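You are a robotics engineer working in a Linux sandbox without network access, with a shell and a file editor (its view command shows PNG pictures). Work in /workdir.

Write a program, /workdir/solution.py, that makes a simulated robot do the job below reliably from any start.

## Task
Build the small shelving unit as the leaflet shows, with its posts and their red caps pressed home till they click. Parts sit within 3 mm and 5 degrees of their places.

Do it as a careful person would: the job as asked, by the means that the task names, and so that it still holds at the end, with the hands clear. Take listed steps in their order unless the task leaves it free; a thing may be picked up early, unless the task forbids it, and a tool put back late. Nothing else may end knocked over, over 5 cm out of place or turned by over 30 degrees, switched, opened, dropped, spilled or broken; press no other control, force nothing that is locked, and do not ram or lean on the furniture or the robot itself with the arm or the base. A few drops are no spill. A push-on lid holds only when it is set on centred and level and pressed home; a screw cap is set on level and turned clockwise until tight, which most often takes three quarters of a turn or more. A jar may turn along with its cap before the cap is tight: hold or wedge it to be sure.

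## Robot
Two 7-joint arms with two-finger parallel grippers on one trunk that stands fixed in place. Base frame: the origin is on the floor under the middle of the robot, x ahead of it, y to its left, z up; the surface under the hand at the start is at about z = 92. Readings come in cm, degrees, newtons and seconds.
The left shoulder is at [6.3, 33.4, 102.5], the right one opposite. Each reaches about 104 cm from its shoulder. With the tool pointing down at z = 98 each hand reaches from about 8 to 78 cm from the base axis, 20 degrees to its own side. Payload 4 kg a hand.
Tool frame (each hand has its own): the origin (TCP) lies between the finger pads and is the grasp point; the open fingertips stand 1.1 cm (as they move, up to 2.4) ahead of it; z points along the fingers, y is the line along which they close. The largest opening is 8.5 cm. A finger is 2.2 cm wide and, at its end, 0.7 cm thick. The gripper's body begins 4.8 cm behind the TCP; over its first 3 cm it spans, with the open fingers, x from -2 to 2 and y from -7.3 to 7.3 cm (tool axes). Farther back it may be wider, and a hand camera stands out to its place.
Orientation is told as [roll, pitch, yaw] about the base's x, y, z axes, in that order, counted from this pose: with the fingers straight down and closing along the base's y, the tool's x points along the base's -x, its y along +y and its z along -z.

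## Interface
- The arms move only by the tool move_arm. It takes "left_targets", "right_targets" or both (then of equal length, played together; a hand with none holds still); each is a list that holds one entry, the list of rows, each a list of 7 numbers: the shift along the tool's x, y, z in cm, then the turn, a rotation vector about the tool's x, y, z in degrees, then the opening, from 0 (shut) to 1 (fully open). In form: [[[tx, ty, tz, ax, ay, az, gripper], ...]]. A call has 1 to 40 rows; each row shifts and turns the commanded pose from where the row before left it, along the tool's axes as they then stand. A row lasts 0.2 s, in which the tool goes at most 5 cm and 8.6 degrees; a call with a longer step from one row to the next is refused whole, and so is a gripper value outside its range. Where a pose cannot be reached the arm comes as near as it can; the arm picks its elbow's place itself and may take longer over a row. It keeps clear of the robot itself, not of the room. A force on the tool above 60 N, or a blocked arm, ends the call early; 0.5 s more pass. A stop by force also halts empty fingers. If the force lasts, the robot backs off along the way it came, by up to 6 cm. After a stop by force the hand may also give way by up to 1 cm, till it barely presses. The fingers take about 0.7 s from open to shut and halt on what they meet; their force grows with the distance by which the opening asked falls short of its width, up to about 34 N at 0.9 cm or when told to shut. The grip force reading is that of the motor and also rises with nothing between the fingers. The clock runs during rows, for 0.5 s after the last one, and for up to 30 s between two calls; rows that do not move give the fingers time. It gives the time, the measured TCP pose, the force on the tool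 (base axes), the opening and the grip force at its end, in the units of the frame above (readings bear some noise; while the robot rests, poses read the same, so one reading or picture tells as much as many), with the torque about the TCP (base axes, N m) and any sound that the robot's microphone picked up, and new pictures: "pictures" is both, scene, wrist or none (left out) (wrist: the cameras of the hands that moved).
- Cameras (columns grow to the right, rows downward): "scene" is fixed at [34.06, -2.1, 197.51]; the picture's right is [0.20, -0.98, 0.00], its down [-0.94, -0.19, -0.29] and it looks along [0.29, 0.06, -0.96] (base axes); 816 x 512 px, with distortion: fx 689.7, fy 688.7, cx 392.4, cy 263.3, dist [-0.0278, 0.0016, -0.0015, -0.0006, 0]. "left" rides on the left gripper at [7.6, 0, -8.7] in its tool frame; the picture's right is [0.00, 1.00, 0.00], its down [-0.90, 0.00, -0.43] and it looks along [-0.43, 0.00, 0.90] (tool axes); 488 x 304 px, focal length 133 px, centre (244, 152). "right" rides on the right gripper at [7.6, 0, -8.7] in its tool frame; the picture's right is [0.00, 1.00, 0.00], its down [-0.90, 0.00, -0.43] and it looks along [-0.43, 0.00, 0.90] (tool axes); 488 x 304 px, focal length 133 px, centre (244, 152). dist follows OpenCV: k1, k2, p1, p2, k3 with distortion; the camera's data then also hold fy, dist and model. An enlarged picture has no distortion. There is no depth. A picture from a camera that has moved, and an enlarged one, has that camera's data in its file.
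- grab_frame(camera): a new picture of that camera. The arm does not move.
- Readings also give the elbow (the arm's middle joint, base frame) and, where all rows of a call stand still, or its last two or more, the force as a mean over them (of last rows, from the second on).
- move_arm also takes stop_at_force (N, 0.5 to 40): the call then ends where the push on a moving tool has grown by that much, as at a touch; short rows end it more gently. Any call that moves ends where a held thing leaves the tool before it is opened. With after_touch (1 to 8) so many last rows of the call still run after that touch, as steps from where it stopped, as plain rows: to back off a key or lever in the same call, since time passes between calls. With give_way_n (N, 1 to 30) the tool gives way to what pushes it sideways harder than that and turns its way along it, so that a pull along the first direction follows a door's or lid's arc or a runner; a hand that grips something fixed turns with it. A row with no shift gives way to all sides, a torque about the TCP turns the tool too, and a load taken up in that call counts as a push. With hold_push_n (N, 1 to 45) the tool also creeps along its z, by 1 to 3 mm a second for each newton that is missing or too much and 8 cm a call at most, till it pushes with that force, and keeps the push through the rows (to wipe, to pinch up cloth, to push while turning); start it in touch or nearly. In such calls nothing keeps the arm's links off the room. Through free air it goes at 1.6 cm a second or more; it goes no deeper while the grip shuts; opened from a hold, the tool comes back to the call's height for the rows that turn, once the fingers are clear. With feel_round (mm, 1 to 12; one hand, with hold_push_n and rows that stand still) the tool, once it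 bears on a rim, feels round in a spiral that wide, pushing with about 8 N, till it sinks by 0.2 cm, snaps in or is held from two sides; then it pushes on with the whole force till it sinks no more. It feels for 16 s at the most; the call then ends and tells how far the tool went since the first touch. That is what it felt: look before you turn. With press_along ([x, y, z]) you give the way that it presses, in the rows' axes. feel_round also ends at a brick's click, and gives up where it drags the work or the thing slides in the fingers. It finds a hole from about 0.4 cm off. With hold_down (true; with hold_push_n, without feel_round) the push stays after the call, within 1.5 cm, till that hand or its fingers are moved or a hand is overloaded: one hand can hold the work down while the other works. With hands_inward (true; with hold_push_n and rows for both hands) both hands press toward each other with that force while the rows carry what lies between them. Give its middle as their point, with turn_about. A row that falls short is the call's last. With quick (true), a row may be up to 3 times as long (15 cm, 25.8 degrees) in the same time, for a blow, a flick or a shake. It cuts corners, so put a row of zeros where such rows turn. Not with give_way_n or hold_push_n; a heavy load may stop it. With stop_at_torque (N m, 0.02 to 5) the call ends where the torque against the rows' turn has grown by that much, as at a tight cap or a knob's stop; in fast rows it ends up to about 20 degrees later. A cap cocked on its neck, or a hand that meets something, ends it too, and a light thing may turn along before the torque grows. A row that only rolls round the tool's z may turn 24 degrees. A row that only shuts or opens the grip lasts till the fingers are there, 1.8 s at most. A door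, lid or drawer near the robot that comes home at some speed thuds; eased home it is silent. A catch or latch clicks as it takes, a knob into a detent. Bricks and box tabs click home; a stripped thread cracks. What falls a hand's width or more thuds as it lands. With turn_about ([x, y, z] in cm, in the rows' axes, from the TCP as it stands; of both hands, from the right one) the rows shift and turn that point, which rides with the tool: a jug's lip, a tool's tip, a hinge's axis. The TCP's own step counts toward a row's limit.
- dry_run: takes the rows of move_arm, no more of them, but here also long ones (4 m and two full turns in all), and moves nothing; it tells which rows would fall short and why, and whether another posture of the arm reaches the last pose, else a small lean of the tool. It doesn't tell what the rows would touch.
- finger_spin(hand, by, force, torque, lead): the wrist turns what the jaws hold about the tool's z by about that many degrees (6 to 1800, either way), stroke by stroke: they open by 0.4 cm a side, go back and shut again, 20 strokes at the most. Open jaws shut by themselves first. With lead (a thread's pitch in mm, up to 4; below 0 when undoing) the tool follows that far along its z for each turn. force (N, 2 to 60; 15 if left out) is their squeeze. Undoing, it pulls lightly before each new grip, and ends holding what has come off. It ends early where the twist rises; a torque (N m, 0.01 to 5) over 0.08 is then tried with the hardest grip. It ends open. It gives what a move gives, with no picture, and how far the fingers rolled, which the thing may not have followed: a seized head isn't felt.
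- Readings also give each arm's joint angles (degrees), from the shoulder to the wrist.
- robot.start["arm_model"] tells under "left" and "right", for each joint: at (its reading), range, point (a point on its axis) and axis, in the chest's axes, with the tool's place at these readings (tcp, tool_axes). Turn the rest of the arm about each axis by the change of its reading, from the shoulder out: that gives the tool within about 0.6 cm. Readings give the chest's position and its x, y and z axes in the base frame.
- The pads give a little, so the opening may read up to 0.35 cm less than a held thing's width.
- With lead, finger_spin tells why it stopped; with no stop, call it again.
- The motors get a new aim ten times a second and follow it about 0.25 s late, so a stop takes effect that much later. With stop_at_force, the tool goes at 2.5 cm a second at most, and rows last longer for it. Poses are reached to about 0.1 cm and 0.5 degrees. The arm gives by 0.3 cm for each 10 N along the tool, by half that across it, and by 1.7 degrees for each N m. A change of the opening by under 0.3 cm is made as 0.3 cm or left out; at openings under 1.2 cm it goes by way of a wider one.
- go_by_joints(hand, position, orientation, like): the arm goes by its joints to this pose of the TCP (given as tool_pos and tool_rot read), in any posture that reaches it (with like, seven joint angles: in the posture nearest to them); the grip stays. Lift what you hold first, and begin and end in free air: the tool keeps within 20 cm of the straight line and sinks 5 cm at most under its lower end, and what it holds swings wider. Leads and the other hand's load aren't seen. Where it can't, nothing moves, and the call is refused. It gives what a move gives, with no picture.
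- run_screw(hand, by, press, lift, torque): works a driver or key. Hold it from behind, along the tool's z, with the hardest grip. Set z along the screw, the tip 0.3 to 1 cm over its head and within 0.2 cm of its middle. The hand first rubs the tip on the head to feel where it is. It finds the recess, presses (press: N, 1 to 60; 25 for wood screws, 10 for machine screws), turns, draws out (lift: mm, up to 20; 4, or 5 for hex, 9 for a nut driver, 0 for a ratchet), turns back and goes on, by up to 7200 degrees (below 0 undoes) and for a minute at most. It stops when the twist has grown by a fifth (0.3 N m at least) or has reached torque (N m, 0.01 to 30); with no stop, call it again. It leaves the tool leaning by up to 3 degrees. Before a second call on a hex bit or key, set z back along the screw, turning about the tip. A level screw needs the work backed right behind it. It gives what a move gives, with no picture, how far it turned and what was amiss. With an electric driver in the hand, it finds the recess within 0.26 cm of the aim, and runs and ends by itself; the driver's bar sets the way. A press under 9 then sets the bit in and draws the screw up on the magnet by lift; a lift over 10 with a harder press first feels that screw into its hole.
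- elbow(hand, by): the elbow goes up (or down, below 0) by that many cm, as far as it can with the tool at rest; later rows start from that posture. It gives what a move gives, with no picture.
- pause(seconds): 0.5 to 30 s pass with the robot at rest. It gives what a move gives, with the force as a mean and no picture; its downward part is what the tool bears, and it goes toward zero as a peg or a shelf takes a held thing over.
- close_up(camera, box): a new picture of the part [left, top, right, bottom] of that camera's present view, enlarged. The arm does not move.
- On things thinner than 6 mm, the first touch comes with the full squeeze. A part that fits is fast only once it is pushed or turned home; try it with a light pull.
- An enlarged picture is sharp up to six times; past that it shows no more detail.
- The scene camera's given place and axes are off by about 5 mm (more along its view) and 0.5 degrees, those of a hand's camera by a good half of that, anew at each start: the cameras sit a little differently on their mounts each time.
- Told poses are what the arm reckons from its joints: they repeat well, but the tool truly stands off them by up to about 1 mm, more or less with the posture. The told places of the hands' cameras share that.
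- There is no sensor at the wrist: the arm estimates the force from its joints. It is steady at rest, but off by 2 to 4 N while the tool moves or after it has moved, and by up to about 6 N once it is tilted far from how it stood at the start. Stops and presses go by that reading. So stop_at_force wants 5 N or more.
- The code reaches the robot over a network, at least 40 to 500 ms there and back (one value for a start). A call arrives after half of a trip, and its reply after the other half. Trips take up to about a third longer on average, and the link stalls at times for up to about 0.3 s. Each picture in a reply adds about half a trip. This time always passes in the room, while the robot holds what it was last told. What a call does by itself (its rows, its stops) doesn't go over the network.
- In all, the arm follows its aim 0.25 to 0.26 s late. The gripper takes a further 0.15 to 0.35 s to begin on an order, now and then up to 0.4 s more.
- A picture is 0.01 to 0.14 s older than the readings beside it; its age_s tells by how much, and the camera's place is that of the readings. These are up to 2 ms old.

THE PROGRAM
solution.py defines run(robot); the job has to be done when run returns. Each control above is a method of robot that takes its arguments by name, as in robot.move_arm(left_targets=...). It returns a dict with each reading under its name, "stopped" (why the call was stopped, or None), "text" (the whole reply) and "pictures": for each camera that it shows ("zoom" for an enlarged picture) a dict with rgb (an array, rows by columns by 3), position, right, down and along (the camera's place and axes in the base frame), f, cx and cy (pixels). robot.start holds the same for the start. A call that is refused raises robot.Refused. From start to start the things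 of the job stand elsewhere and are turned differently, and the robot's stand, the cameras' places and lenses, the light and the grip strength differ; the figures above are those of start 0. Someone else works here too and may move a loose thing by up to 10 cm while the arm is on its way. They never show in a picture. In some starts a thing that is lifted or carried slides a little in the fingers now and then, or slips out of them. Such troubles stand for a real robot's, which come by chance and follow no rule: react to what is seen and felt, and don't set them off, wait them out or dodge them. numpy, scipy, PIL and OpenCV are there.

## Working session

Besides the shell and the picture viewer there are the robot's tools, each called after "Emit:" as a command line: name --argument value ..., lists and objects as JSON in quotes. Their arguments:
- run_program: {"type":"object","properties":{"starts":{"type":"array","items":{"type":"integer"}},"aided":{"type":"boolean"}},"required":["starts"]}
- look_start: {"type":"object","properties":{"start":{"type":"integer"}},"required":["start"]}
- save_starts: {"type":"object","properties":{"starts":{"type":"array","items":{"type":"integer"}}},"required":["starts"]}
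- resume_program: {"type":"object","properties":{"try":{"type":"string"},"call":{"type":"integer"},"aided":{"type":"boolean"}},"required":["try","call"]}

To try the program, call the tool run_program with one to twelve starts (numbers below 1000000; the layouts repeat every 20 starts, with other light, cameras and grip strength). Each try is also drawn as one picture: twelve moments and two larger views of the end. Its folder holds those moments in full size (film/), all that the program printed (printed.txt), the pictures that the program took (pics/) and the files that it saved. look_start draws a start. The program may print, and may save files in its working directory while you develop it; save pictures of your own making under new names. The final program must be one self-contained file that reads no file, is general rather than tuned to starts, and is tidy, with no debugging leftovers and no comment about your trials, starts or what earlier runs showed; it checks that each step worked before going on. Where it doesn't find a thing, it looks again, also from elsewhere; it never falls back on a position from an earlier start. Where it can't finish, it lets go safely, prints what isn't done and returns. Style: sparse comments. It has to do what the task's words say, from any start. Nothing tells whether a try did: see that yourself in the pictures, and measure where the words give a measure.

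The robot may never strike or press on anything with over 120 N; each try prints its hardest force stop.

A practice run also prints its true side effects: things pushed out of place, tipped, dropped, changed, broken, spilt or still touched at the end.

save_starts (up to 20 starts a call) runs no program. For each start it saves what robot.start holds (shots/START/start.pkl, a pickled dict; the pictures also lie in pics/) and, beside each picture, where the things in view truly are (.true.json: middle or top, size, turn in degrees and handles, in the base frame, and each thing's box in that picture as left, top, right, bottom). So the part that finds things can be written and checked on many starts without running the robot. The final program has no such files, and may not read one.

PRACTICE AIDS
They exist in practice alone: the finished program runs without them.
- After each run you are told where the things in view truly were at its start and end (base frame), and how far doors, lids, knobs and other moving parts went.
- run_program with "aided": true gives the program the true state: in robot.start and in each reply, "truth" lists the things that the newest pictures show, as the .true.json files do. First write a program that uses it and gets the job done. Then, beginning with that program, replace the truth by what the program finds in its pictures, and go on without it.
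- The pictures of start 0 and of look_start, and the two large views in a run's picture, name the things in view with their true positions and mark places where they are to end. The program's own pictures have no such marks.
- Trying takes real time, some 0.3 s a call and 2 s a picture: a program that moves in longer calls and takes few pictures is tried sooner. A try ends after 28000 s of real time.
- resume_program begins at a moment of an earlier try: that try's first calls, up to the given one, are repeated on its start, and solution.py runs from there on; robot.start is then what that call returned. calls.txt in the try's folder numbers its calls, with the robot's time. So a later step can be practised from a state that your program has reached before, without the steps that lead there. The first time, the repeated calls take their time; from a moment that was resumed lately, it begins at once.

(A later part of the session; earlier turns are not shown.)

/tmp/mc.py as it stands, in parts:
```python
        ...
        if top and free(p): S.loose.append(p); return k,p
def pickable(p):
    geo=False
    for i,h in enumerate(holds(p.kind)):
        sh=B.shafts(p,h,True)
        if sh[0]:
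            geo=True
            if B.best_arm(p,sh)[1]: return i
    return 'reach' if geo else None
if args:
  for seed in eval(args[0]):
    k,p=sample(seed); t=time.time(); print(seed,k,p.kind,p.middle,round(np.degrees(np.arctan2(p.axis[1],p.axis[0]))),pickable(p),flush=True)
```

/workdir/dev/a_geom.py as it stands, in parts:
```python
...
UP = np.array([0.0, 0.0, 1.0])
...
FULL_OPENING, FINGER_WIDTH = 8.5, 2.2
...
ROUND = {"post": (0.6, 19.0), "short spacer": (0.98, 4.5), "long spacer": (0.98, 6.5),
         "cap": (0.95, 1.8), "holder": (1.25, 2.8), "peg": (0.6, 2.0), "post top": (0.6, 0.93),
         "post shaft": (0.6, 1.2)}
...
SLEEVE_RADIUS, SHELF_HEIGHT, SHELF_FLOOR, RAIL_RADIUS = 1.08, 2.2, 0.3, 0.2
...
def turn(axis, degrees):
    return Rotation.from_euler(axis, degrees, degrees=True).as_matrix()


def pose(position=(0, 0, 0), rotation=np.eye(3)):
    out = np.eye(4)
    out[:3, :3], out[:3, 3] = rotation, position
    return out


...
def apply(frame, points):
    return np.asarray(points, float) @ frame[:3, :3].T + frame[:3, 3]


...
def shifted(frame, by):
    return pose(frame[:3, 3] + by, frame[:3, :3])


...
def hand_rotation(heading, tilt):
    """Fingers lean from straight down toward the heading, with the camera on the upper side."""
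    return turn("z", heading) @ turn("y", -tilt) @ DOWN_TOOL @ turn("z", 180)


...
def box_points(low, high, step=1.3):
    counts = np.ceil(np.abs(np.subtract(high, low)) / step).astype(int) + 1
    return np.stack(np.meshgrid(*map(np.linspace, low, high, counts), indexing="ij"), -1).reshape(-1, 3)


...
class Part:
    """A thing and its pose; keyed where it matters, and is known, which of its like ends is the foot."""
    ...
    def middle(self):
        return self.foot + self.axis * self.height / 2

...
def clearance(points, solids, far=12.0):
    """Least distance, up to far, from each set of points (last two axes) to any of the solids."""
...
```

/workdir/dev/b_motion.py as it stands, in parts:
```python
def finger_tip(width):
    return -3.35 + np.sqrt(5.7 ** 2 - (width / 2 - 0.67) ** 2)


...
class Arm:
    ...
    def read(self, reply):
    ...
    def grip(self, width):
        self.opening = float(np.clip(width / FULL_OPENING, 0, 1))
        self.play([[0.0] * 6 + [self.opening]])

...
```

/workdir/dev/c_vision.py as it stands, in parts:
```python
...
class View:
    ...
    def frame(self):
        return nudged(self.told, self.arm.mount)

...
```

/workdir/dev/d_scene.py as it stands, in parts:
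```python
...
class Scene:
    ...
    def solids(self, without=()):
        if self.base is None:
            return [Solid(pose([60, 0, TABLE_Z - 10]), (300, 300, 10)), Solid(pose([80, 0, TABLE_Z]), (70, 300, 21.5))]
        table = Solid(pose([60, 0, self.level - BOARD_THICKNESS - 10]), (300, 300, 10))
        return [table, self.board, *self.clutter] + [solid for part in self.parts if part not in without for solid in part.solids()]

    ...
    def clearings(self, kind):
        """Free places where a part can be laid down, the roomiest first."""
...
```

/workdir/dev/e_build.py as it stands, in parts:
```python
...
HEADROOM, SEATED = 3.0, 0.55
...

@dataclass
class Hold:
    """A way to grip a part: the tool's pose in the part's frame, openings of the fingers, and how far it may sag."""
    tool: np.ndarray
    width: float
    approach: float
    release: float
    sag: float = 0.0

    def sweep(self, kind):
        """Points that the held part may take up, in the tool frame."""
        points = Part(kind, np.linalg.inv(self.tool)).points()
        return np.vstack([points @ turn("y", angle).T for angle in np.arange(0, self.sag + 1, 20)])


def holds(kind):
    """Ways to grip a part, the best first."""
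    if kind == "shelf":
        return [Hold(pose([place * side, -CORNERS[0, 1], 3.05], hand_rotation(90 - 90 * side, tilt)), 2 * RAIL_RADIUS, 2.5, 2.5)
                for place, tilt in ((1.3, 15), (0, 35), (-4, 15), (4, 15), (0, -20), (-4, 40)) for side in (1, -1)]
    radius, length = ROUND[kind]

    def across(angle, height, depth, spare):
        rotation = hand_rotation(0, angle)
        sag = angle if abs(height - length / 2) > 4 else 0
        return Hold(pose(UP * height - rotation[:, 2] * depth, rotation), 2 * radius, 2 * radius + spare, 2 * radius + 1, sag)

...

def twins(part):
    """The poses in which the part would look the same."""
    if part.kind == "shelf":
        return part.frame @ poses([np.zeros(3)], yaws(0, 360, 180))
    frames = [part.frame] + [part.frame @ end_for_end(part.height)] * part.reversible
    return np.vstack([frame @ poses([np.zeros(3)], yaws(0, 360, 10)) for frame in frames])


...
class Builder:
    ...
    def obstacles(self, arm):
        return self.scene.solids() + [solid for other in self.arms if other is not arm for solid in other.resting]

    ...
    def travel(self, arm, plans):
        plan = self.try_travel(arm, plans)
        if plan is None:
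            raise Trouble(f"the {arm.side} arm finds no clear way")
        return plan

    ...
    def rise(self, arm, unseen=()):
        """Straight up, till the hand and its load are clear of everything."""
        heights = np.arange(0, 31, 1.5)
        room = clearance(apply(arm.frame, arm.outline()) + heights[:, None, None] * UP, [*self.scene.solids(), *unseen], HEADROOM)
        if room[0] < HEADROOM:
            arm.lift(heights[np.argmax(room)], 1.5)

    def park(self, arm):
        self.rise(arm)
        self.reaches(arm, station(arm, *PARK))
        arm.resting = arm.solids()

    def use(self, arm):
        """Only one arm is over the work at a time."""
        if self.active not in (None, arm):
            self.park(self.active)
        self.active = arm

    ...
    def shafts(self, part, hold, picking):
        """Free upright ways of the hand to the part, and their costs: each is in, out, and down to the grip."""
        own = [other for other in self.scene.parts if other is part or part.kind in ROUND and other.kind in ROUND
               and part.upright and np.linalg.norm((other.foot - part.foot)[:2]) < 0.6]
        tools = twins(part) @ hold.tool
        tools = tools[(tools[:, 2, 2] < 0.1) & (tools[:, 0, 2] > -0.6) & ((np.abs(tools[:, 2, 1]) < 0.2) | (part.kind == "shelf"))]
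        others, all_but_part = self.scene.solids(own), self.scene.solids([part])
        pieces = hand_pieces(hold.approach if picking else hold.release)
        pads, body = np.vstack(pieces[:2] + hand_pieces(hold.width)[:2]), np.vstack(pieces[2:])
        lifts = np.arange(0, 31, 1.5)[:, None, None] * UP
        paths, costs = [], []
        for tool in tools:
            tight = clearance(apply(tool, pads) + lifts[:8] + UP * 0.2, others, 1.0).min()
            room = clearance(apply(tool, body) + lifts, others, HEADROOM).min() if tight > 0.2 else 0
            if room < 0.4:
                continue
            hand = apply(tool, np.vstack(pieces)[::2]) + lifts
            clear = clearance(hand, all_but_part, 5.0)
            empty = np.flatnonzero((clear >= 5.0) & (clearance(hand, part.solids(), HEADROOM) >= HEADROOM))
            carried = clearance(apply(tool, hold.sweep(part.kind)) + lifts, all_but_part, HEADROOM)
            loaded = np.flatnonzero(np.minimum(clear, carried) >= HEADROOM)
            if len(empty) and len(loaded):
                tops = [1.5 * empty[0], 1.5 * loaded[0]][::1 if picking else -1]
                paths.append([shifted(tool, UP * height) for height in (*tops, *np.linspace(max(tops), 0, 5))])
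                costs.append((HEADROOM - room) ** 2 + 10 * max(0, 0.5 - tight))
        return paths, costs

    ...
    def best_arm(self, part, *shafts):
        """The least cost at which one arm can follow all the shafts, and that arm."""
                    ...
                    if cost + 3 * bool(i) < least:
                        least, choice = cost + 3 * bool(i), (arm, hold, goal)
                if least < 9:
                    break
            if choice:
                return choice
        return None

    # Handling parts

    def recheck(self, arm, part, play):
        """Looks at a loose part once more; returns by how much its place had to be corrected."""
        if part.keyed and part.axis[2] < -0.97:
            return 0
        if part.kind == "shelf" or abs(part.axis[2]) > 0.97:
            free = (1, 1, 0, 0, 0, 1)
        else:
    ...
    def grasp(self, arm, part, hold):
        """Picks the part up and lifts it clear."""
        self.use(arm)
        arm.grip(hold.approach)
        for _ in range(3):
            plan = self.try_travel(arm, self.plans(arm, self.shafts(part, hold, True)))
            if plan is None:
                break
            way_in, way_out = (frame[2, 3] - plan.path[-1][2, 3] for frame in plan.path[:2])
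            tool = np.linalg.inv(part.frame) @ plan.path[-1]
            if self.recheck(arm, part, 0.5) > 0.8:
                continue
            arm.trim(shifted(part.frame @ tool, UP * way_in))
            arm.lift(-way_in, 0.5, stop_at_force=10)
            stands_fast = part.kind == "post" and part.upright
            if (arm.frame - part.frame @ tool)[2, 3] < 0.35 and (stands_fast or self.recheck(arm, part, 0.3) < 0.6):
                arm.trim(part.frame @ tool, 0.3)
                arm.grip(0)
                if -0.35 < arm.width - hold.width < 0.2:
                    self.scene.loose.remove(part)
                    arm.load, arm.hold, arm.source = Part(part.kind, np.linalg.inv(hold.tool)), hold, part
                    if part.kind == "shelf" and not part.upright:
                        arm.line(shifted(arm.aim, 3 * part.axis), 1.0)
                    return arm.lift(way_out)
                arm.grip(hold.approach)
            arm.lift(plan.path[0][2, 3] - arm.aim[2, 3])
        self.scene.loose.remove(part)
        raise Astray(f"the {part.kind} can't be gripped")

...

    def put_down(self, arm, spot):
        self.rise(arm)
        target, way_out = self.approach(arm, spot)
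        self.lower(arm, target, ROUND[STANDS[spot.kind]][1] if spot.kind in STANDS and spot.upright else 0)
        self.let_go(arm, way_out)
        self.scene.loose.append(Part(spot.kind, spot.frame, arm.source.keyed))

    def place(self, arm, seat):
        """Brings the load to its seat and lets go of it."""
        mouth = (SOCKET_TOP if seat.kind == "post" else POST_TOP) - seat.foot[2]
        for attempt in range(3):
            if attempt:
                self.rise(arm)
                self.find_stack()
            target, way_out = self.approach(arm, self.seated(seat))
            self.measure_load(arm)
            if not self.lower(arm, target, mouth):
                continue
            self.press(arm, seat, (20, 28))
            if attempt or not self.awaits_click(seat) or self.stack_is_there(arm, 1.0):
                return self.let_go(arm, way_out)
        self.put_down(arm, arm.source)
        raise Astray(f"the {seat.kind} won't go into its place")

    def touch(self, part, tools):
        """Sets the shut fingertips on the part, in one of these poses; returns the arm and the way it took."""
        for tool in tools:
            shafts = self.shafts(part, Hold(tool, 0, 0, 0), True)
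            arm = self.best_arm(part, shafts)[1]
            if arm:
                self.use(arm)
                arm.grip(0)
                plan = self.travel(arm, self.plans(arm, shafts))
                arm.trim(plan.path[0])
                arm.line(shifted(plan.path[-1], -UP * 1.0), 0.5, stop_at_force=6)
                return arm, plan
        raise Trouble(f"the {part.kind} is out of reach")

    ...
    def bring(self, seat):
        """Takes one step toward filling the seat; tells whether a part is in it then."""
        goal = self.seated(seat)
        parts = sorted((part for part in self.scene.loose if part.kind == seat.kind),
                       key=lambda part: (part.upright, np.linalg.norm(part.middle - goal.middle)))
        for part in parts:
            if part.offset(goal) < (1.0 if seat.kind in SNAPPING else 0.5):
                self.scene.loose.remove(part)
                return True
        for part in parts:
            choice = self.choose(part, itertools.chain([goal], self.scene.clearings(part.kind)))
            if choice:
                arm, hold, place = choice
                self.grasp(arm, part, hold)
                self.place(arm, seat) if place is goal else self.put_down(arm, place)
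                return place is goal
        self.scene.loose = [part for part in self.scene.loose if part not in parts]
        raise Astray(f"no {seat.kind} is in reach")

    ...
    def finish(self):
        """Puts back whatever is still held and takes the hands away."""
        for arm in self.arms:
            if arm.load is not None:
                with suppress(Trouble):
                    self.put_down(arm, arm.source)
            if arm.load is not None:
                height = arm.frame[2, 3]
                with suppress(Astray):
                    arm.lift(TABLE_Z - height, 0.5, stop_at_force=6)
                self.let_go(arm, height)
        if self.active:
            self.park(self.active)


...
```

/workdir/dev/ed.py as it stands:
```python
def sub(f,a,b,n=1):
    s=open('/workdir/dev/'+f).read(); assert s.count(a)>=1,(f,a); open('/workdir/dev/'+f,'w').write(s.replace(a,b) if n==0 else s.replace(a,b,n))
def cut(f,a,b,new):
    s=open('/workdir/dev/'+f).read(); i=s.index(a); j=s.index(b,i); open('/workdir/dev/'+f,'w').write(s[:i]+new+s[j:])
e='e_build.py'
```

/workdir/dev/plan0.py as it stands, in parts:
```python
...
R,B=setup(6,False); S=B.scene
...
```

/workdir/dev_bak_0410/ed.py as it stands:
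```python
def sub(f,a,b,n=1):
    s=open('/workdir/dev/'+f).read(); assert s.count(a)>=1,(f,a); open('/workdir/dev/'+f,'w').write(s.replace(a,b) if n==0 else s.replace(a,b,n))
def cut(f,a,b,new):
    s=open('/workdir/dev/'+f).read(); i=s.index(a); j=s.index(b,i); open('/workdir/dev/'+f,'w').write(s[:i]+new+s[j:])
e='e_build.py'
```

```bash
cd /workdir/dev && cp e_build.py /tmp/e_build_0600.py && python - <<'E'
from ed import *
cut(e,'@dataclass\nclass Hold','def holds(','''@dataclass
class Hold:
    """A way to grip a part: the tool's pose in the part's frame, and the openings of the fingers.

    The part may sag by an angle or turn out narrower by the slack, and the line of closing may slope so far.
    """
    tool: np.ndarray
    width: float
    approach: float
    release: float
    sag: float = 0.0
    slack: float = 0.35
    slope: float = 0.2

    def sweep(self, kind):
        """Points that the held part may take up, in the tool frame."""
        points = Part(kind, np.linalg.inv(self.tool)).points()
        return np.vstack([points @ turn("y", np.copysign(angle, points[:, 0].mean())) for angle in np.arange(0, self.sag + 1, 20)])


''')
sub(e,'hand_rotation(90 - 90 * side, tilt)), 2 * RAIL_RADIUS, 2.5, 2.5)','hand_rotation(90 - 90 * side, tilt)), 2 * RAIL_RADIUS, 2.5, 2.5, slope=1)')
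sub(e,'''def twins(part):''','''def makeshift_holds(kind):
    """Shallow, skewed and off-centre grips that will do to take a lying part out of a tight spot, the best first."""
    radius, length = ROUND[kind]
    footprint = box_points((0, -radius, -length / 2), (0, radius, length / 2), 0.1)
    skews = {"post": (0,), "cap": (0, 180, 90, 270, 30, 150, 210, 330, 60, 120, 240, 300)}.get(kind, (0, 90, 30, -30))
    shares = (0, 0.3, -0.3, 0.6, -0.6, 0.9, -0.9) if kind == "post" else (0, 0.8, -0.8)
    ways = []
    for depth, skew, share, lean in itertools.product((radius - 0.12, 0.45 * radius, 0.1), skews, shares, (0, 20, -20, 40)):
        flat = footprint @ turn("x", skew)
        place = share * flat[:, 2].max()
        across = flat[np.abs(flat[:, 2] - place) < 1.6, 1]
        width, rotation = np.ptp(across), hand_rotation(0, 90 - lean)
        pad = (box_points((-FINGER_WIDTH / 2, 0, -1), (FINGER_WIDTH / 2, 0, 0), 0.1) + UP * finger_tip(width)) @ rotation.T
        sink = depth - pad[:, 0].max()
        tool = pose([sink, across.min() + width / 2, place - pad[pad[:, 0] + sink > -0.3, 2].mean()], rotation)
        ways.append(Hold(pose(UP * length / 2, turn("x", skew)) @ tool, width, width + 1.0, width + 1.0,
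                         (90 - lean) * (abs(place) > 4), width - 1.4 * radius, 0.55))
    return ways


def twins(part):''')
sub(e,'''((np.abs(tools[:, 2, 1]) < 0.2) | (part.kind == "shelf"))]''','''(np.abs(tools[:, 2, 1]) < hold.slope)]''')
cut(e,'            empty = np.flatnonzero((clear >= 5.0)','    # Handling parts','''            beside = clearance(hand, part.solids(), HEADROOM)
            carried = clearance(apply(tool, hold.sweep(part.kind)) + lifts, all_but_part, HEADROOM)
            for gap in (5.0,) if part.upright else (5.0, 2.0):
                empty = np.flatnonzero((clear >= gap) & (beside >= HEADROOM))
                loaded = np.flatnonzero(np.minimum(clear, carried) >= min(gap, HEADROOM))
                if len(empty) and len(loaded):
                    tops = [1.5 * empty[0], 1.5 * loaded[0]][::1 if picking else -1]
                    paths.append([shifted(tool, UP * height) for height in (*tops, *np.linspace(max(tops), 0, 5))])
                    costs.append((HEADROOM - room) ** 2 + 10 * max(0, 0.5 - tight) + 2 * (5 - gap))
        return paths, costs

    def plans(self, arm, shafts):
        paths, costs = shafts
        return arm.plans(paths, self.obstacles(arm), costs) if paths else []

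    def efforts(self, part, hold, picking):
        """What it costs each arm to pick the part or to set it down."""
        shafts = self.shafts(part, hold, picking)
        return np.array([min((plan.cost for plan in self.plans(arm, shafts)), default=np.inf)
                         + picking * (0.2 * max(0, -arm.outward * part.middle[1]) + 1.5 * (arm is not self.active))
                         for arm in self.arms])

    def choose(self, part, ways, goals):
        """An arm, one of the holds, and the first of the goals to which the part can be carried with them, or None."""
        picks = {}
        for goal in goals:
            least, choice = np.inf, None
            for i, hold in enumerate(ways):
                if i not in picks:
                    picks[i] = self.efforts(part, hold, True) + 3 * bool(i) + 0.03 * i
                if picks[i].min() < least and not (hold.sag and goal.upright):
                    costs = picks[i] + self.efforts(goal, hold, False)
                    if costs.min() < least:
                        least, choice = costs.min(), (self.arms[costs.argmin()], hold, goal)
                if least < 9 + 0.1 * i:
                    break
            if choice:
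                return choice
        return None

''')
sub(e,'if -0.35 < arm.width - hold.width < 0.2:','if -hold.slack < arm.width - hold.width < 0.2:')
sub(e,'''            shafts = self.shafts(part, Hold(tool, 0, 0, 0), True)
            arm = self.best_arm(part, shafts)[1]
            if arm:
                self.use(arm)
                arm.grip(0)
                plan = self.travel(arm, self.plans(arm, shafts))''','''            hold = Hold(tool, 0, 0, 0)
            costs = self.efforts(part, hold, True)
            if costs.min() < np.inf:
                arm = self.arms[costs.argmin()]
                self.use(arm)
                arm.grip(0)
                plan = self.travel(arm, self.plans(arm, self.shafts(part, hold, True)))''')
sub(e,'''            choice = self.choose(part, itertools.chain([goal], self.scene.clearings(part.kind)))
''','''            choice = self.choose(part, holds(part.kind), itertools.chain([goal], self.scene.clearings(part.kind)))
            if choice is None and part.kind in ROUND:
                choice = self.choose(part, makeshift_holds(part.kind), self.scene.clearings(part.kind))
''')
sub(e,'''    def put_down(self, arm, spot):
        self.rise(arm)
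''','''    def put_down(self, arm, spot):
''')
sub(e,'''        self.put_down(arm, arm.source)
        raise Astray''','''        self.rise(arm)
        self.put_down(arm, arm.source)
        raise Astray''')
sub(e,'''                with suppress(Trouble):
                    self.put_down''','''                with suppress(Trouble):
                    self.rise(arm)
                    self.put_down''')
E
cd /tmp && export OMP_NUM_THREADS=1 OPENBLAS_NUM_THREADS=1 && cat /tmp/o0.txt /tmp/o1.txt | grep "None\|reach" | tr -d '[]' | awk '{x=($3=="long"||$3=="short")?$5:$4; if(x<76) print $1}' | sort -n | tr '\n' ',' > /tmp/bad.txt; cat /tmp/o0.txt /tmp/o1.txt > /tmp/mc0.txt; cat /tmp/bad.txt; python - <<'E'
s=open('/tmp/mc.py').read()
i=s.index('def pickable'); j=s.index('if args:')
s=s[:i]+'''def pickable(p):
    for name,ways in (('plain',holds(p.kind)),('make',makeshift_holds(p.kind))):
        for i,h in enumerate(ways):
            c=B.efforts(p,h,True).min()
            if c<np.inf: return name,i,round(float(c),1)
'''+s[j:].replace("pickable(p),flush","pickable(p),'%.0fs'%(time.time()-t),flush")
open('/tmp/mc.py','w').write(s)
E
(timeout 570 python /tmp/mc.py "[$(cat /tmp/bad.txt)][::2]" > /tmp/o0.txt 2>&1 & timeout 570 python /tmp/mc.py "[$(cat /tmp/bad.txt)][1::2]" > /tmp/o1.txt 2>&1; wait); cat /tmp/o0.txt /tmp/o1.txt | sort -k3,3 -k5 | head -90
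```

```text
0,1,4,5,6,7,13,14,21,31,35,36,37,39,44,45,47,49,51,52,55,59,62,63,70,74,75,76,82,84,86,89,90,92,94,106,110,111,112,113,114,116,118,119,120,121,124,125,126,131,138,142,153,158,170,172,177,183,187,191,192,196,197,198,205,206,208,216,219,225,228,229,238,239,241,242,243,246,249,256,261,262,272,293,298,7 16 cap [72.5  2.  94.2] 54 None 41s
52 17 cap [56.  2. 95.] 21 None 20s
55 17 cap [58.1  4.  95. ] 89 None 15s
45 16 cap [53.8  8.4 94.2] 130 ('make', 31, 3.5) 1s
192 14 cap [56.6  9.7 95. ] 173 None 19s
124 15 cap [64.8 -4.2 94.2] 118 ('make', 75, 8.3) 4s
13 15 cap [71.6 -6.1 94.2] 14 ('make', 61, 16.4) 11s
208 15 cap [71.3 -8.3 94.2] 49 ('make', 69, 16.1) 9s
225 15 cap [ 47.3 -14.   93. ] 118 ('make', 29, 7.0) 1s
89 15 cap [ 57.9 -17.9  94.2] 161 ('make', 4, 4.5) 1s
0 15 cap [ 58.2 -12.   94.2] 146 ('make', 27, 5.4) 1s
86 17 cap [ 58.3 -28.4  94.2] 66 ('make', 27, 4.1) 1s
243 16 cap [ 58.4  13.9 110.7] 52 ('make', 371, 6.6) 16s
239 14 cap [ 58.5  11.  110.7] 17 ('make', 54, 4.6) 3s
216 17 cap [ 59.    4.4 110.7] 6 ('make', 2, 5.3) 2s
39 17 cap [ 59.3   9.7 110.7] 169 ('make', 1, 5.2) 1s
183 17 cap [ 65.6   9.4 110.7] 136 ('make', 70, 2.8) 3s
197 16 cap [ 65.7   8.3 110.7] 58 ('make', 106, 1.9) 4s
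242 11 long spacer [ 58.2  10.7 102. ] 90 ('make', 119, 8.6) 13s
238 10 long spacer [ 61.9   1.1 102. ] 160 ('make', 103, 10.6) 7s
59 12 long spacer [ 62.    0.2 102. ] 0 None 9s
82 11 long spacer [ 65.8  11.5 102. ] 91 ('make', 138, 8.5) 7s
44 10 long spacer [ 68.  -11.9  94.2] 29 ('make', 16, 16.6) 2s
177 10 long spacer [ 68.2 -11.9  94.2] 27 ('make', 16, 17.2) 2s
75 10 long spacer [ 68.2 -16.   94.2] 168 ('make', 6, 6.1) 1s
262 11 long spacer [ 71.4 -24.8  94.2] 94 ('make', 16, 20.0) 2s
170 12 long spacer [ 71.4 -29.   94.2] 77 ('make', 4, 18.5) 1s
246 11 long spacer [ 72.1 -26.6  94.2] 23 ('make', 4, 15.6) 1s
70 9 long spacer [57.5  1.5 95. ] 133 None 9s
249 11 long spacer [58.2  7.9 95. ] 32 None 10s
90 10 long spacer [60.4 -2.8 95. ] 119 ('plain', 1, 18.4) 0s
4 11 long spacer [64.7 -0.3 95. ] 103 None 10s
228 10 long spacer [65.1 -2.5 95. ] 103 ('make', 5, 3.6) 2s
84 10 long spacer [66.9 13.7 95. ] 132 None 9s
153 10 long spacer [67.6  4.2 95. ] 166 None 14s
138 9 long spacer [68.2  9.6 95. ] 36 None 15s
5 10 long spacer [73.4 -8.2 94.2] 40 ('make', 85, 11.0) 5s
191 2 post [68.  14.6 94.6] 153 ('plain', 20, 13.6) 2s
116 0 post [69.6  3.9 93.8] 90 ('make', 77, 13.9) 6s
196 1 post [65.6  6.4 94.6] 87 ('make', 3, 19.1) 4s
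272 2 post [67.3 -5.3 93.8] 45 ('make', 30, 12.5) 2s
172 2 post [47.7 -6.3 92.6] 90 None 4s
21 2 post [47.8 17.8 92.6] 90 None 3s
14 3 post [ 47.7 -14.6  92.6] 90 None 5s
113 1 post [ 47.8 -25.9  92.6] 90 None 4s
121 1 post [ 57.8 -20.3  93.8] 90 None 4s
47 1 post [ 64.8 -19.   93.8] 92 None 4s
37 3 post [ 64.9 -13.1  93.8] 91 ('make', 81, 10.5) 6s
74 3 post [ 64.9 -17.1  93.8] 90 None 5s
219 2 post [ 65.  -25.7  93.8] 90 ('make', 21, 5.9) 2s
126 2 post [ 66.2 -12.8  93.8] -1 ('make', 61, 9.0) 4s
293 2 post [ 67.5 -21.6  93.8] 1 None 9s
49 0 post [ 68.1 -23.7  93.8] 91 None 5s
94 0 post [ 68.8 -10.5  93.8] 84 ('make', 32, 11.5) 5s
142 0 post [ 68.8 -23.2  93.8] 139 None 4s
120 2 post [ 69.3 -13.4  93.8] 93 None 6s
51 3 post [ 70.9 -17.3  93.8] 139 None 7s
114 3 post [ 71.4 -28.4  93.8] 100 ('plain', 1, 18.3) 0s
118 3 post [ 71.6 -27.5  93.8] 89 ('make', 20, 3.0) 3s
112 3 post [ 71.7 -47.2  92.6] 85 ('plain', 1, 11.9) 0s
35 2 post [ 75.3 -28.6  93.8] 89 ('make', 20, 3.8) 3s
36 3 post [ 75.3 -29.8  93.8] 90 ('make', 13, 2.4) 5s
187 7 short spacer [ 55.  -28.5  94.2] 150 ('make', 4, 4.4) 1s
261 5 short spacer [ 55.6 -11.1  94.2] 132 ('make', 15, 4.6) 1s
111 5 short spacer [ 59.3 -20.7  94.2] 141 ('make', 24, 6.8) 3s
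31 6 short spacer [ 62.2 -27.3  94.2] 122 ('make', 7, 6.6) 1s
106 6 short spacer [ 63.9 -25.6  94.2] 62 ('make', 31, 9.8) 3s
206 6 short spacer [ 64.1 -13.3  94.2] 101 ('make', 17, 10.2) 2s
205 6 short spacer [ 64.2 -19.6  94.2] 69 ('make', 101, 10.8) 7s
6 4 short spacer [46.6 -7.2 93. ] 121 ('make', 7, 4.2) 1s
241 4 short spacer [53.  -7.8 94.2] 118 ('plain', 3, 15.7) 0s
229 6 short spacer [53.9 18.3 94.2] 97 ('make', 5, 6.3) 1s
131 5 short spacer [54.7 -8.9 94.2] 6 ('plain', 2, 20.2) 0s
110 7 short spacer [60.2  0.6 95. ] 9 ('make', 93, 17.5) 7s
119 4 short spacer [60.3 13.3 95. ] 136 ('make', 19, 5.1) 2s
63 5 short spacer [60.9 -2.4 95. ] 36 ('make', 51, 8.6) 6s
76 7 short spacer [61.5 -0.6 95. ] 14 ('make', 96, 17.0) 8s
298 5 short spacer [64.3 -9.3 94.2] 98 ('make', 4, 17.7) 1s
158 4 short spacer [64.4 16.7 95. ] 134 ('make', 46, 18.0) 4s
92 4 short spacer [64.4 17.1 95. ] 115 ('make', 7, 5.5) 1s
125 5 short spacer [64.7 -7.2 94.2] 58 ('make', 45, 15.4) 4s
256 4 short spacer [65.3  1.6 95. ] 86 ('make', 41, 13.2) 4s
62 4 short spacer [65.7 15.2 95. ] 128 ('make', 114, 16.7) 10s
1 5 short spacer [68.9 -6.7 94.2] 56 ('make', 42, 17.2) 4s
198 4 short spacer [71.8 11.1 94.2] 141 ('make', 19, 19.4) 3s
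```

```bash
cd /workdir/dev && ls -la && wc -l *.py && cat mk.sh
```

```text
total 204
drwxr-xr-x 3 agent agent  4096 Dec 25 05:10 .
drwxr-xr-x 9 agent agent  4096 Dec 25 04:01 ..
-rw-r--r-- 1 agent agent  8170 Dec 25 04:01 a_geom.py
-rw-r--r-- 1 agent agent 15105 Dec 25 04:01 b_motion.py
-rw-r--r-- 1 agent agent 15655 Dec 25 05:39 c_vision.py
-rw-r--r-- 1 agent agent 14573 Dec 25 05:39 d_scene.py
-rw-r--r-- 1 agent agent 27816 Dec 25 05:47 e_build.py
-rw-r--r-- 1 agent agent   320 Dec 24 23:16 ed.py
-rw-r--r-- 1 agent agent  3766 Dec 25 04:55 fake.py
-rw-r--r-- 1 agent agent  1050 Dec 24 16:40 grip.py
-rwxr-xr-x 1 agent agent   191 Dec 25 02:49 inj.sh
-rw-r--r-- 1 agent agent  1883 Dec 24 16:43 kin0.py
-rw-r--r-- 1 agent agent  2520 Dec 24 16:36 lib0.py
-rwxr-xr-x 1 agent agent   147 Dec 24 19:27 mk.sh
-rw-r--r-- 1 agent agent   512 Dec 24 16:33 mont.py
drwxr-xr-x 2 agent agent  4096 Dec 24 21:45 old1
-rw-r--r-- 1 agent agent   728 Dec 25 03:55 plan0.py
-rw-r--r-- 1 agent agent   792 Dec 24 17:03 show.py
-rw-r--r-- 1 agent agent  1606 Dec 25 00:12 tv.py
-rw-r--r-- 1 agent agent  1493 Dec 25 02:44 tv2.py
-rw-r--r-- 1 agent agent  1359 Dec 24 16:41 vis0.py
-rw-r--r-- 1 agent agent  1314 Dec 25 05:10 x_dark.py
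-rw-r--r-- 1 agent agent  9126 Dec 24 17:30 x_mech.py
-rw-r--r-- 1 agent agent  1216 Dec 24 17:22 x_shelf.py
-rw-r--r-- 1 agent agent  8325 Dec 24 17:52 x_stat.py
-rw-r--r-- 1 agent agent  7951 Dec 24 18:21 x_stat2.py
-rw-r--r-- 1 agent agent   708 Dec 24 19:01 x_survey.py
-rw-r--r-- 1 agent agent  1972 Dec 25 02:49 y_drop.py
-rw-r--r-- 1 agent agent  6603 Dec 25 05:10 z_log.py
   222 a_geom.py
   292 b_motion.py
   314 c_vision.py
   256 d_scene.py
   587 e_build.py
     5 ed.py
    54 fake.py
    21 grip.py
    32 kin0.py
    47 lib0.py
    12 mont.py
    15 plan0.py
    14 show.py
    28 tv.py
    24 tv2.py
    24 vis0.py
    21 x_dark.py
   122 x_mech.py
    23 x_shelf.py
   125 x_stat.py
   117 x_stat2.py
    14 x_survey.py
    43 y_drop.py
    97 z_log.py
  2509 total
#!/bin/sh
# usage: mk.sh [extra dev parts...]
cd /workdir/dev && cat a_geom.py b_motion.py c_vision.py d_scene.py e_build.py "$@" > ../solution.py
```

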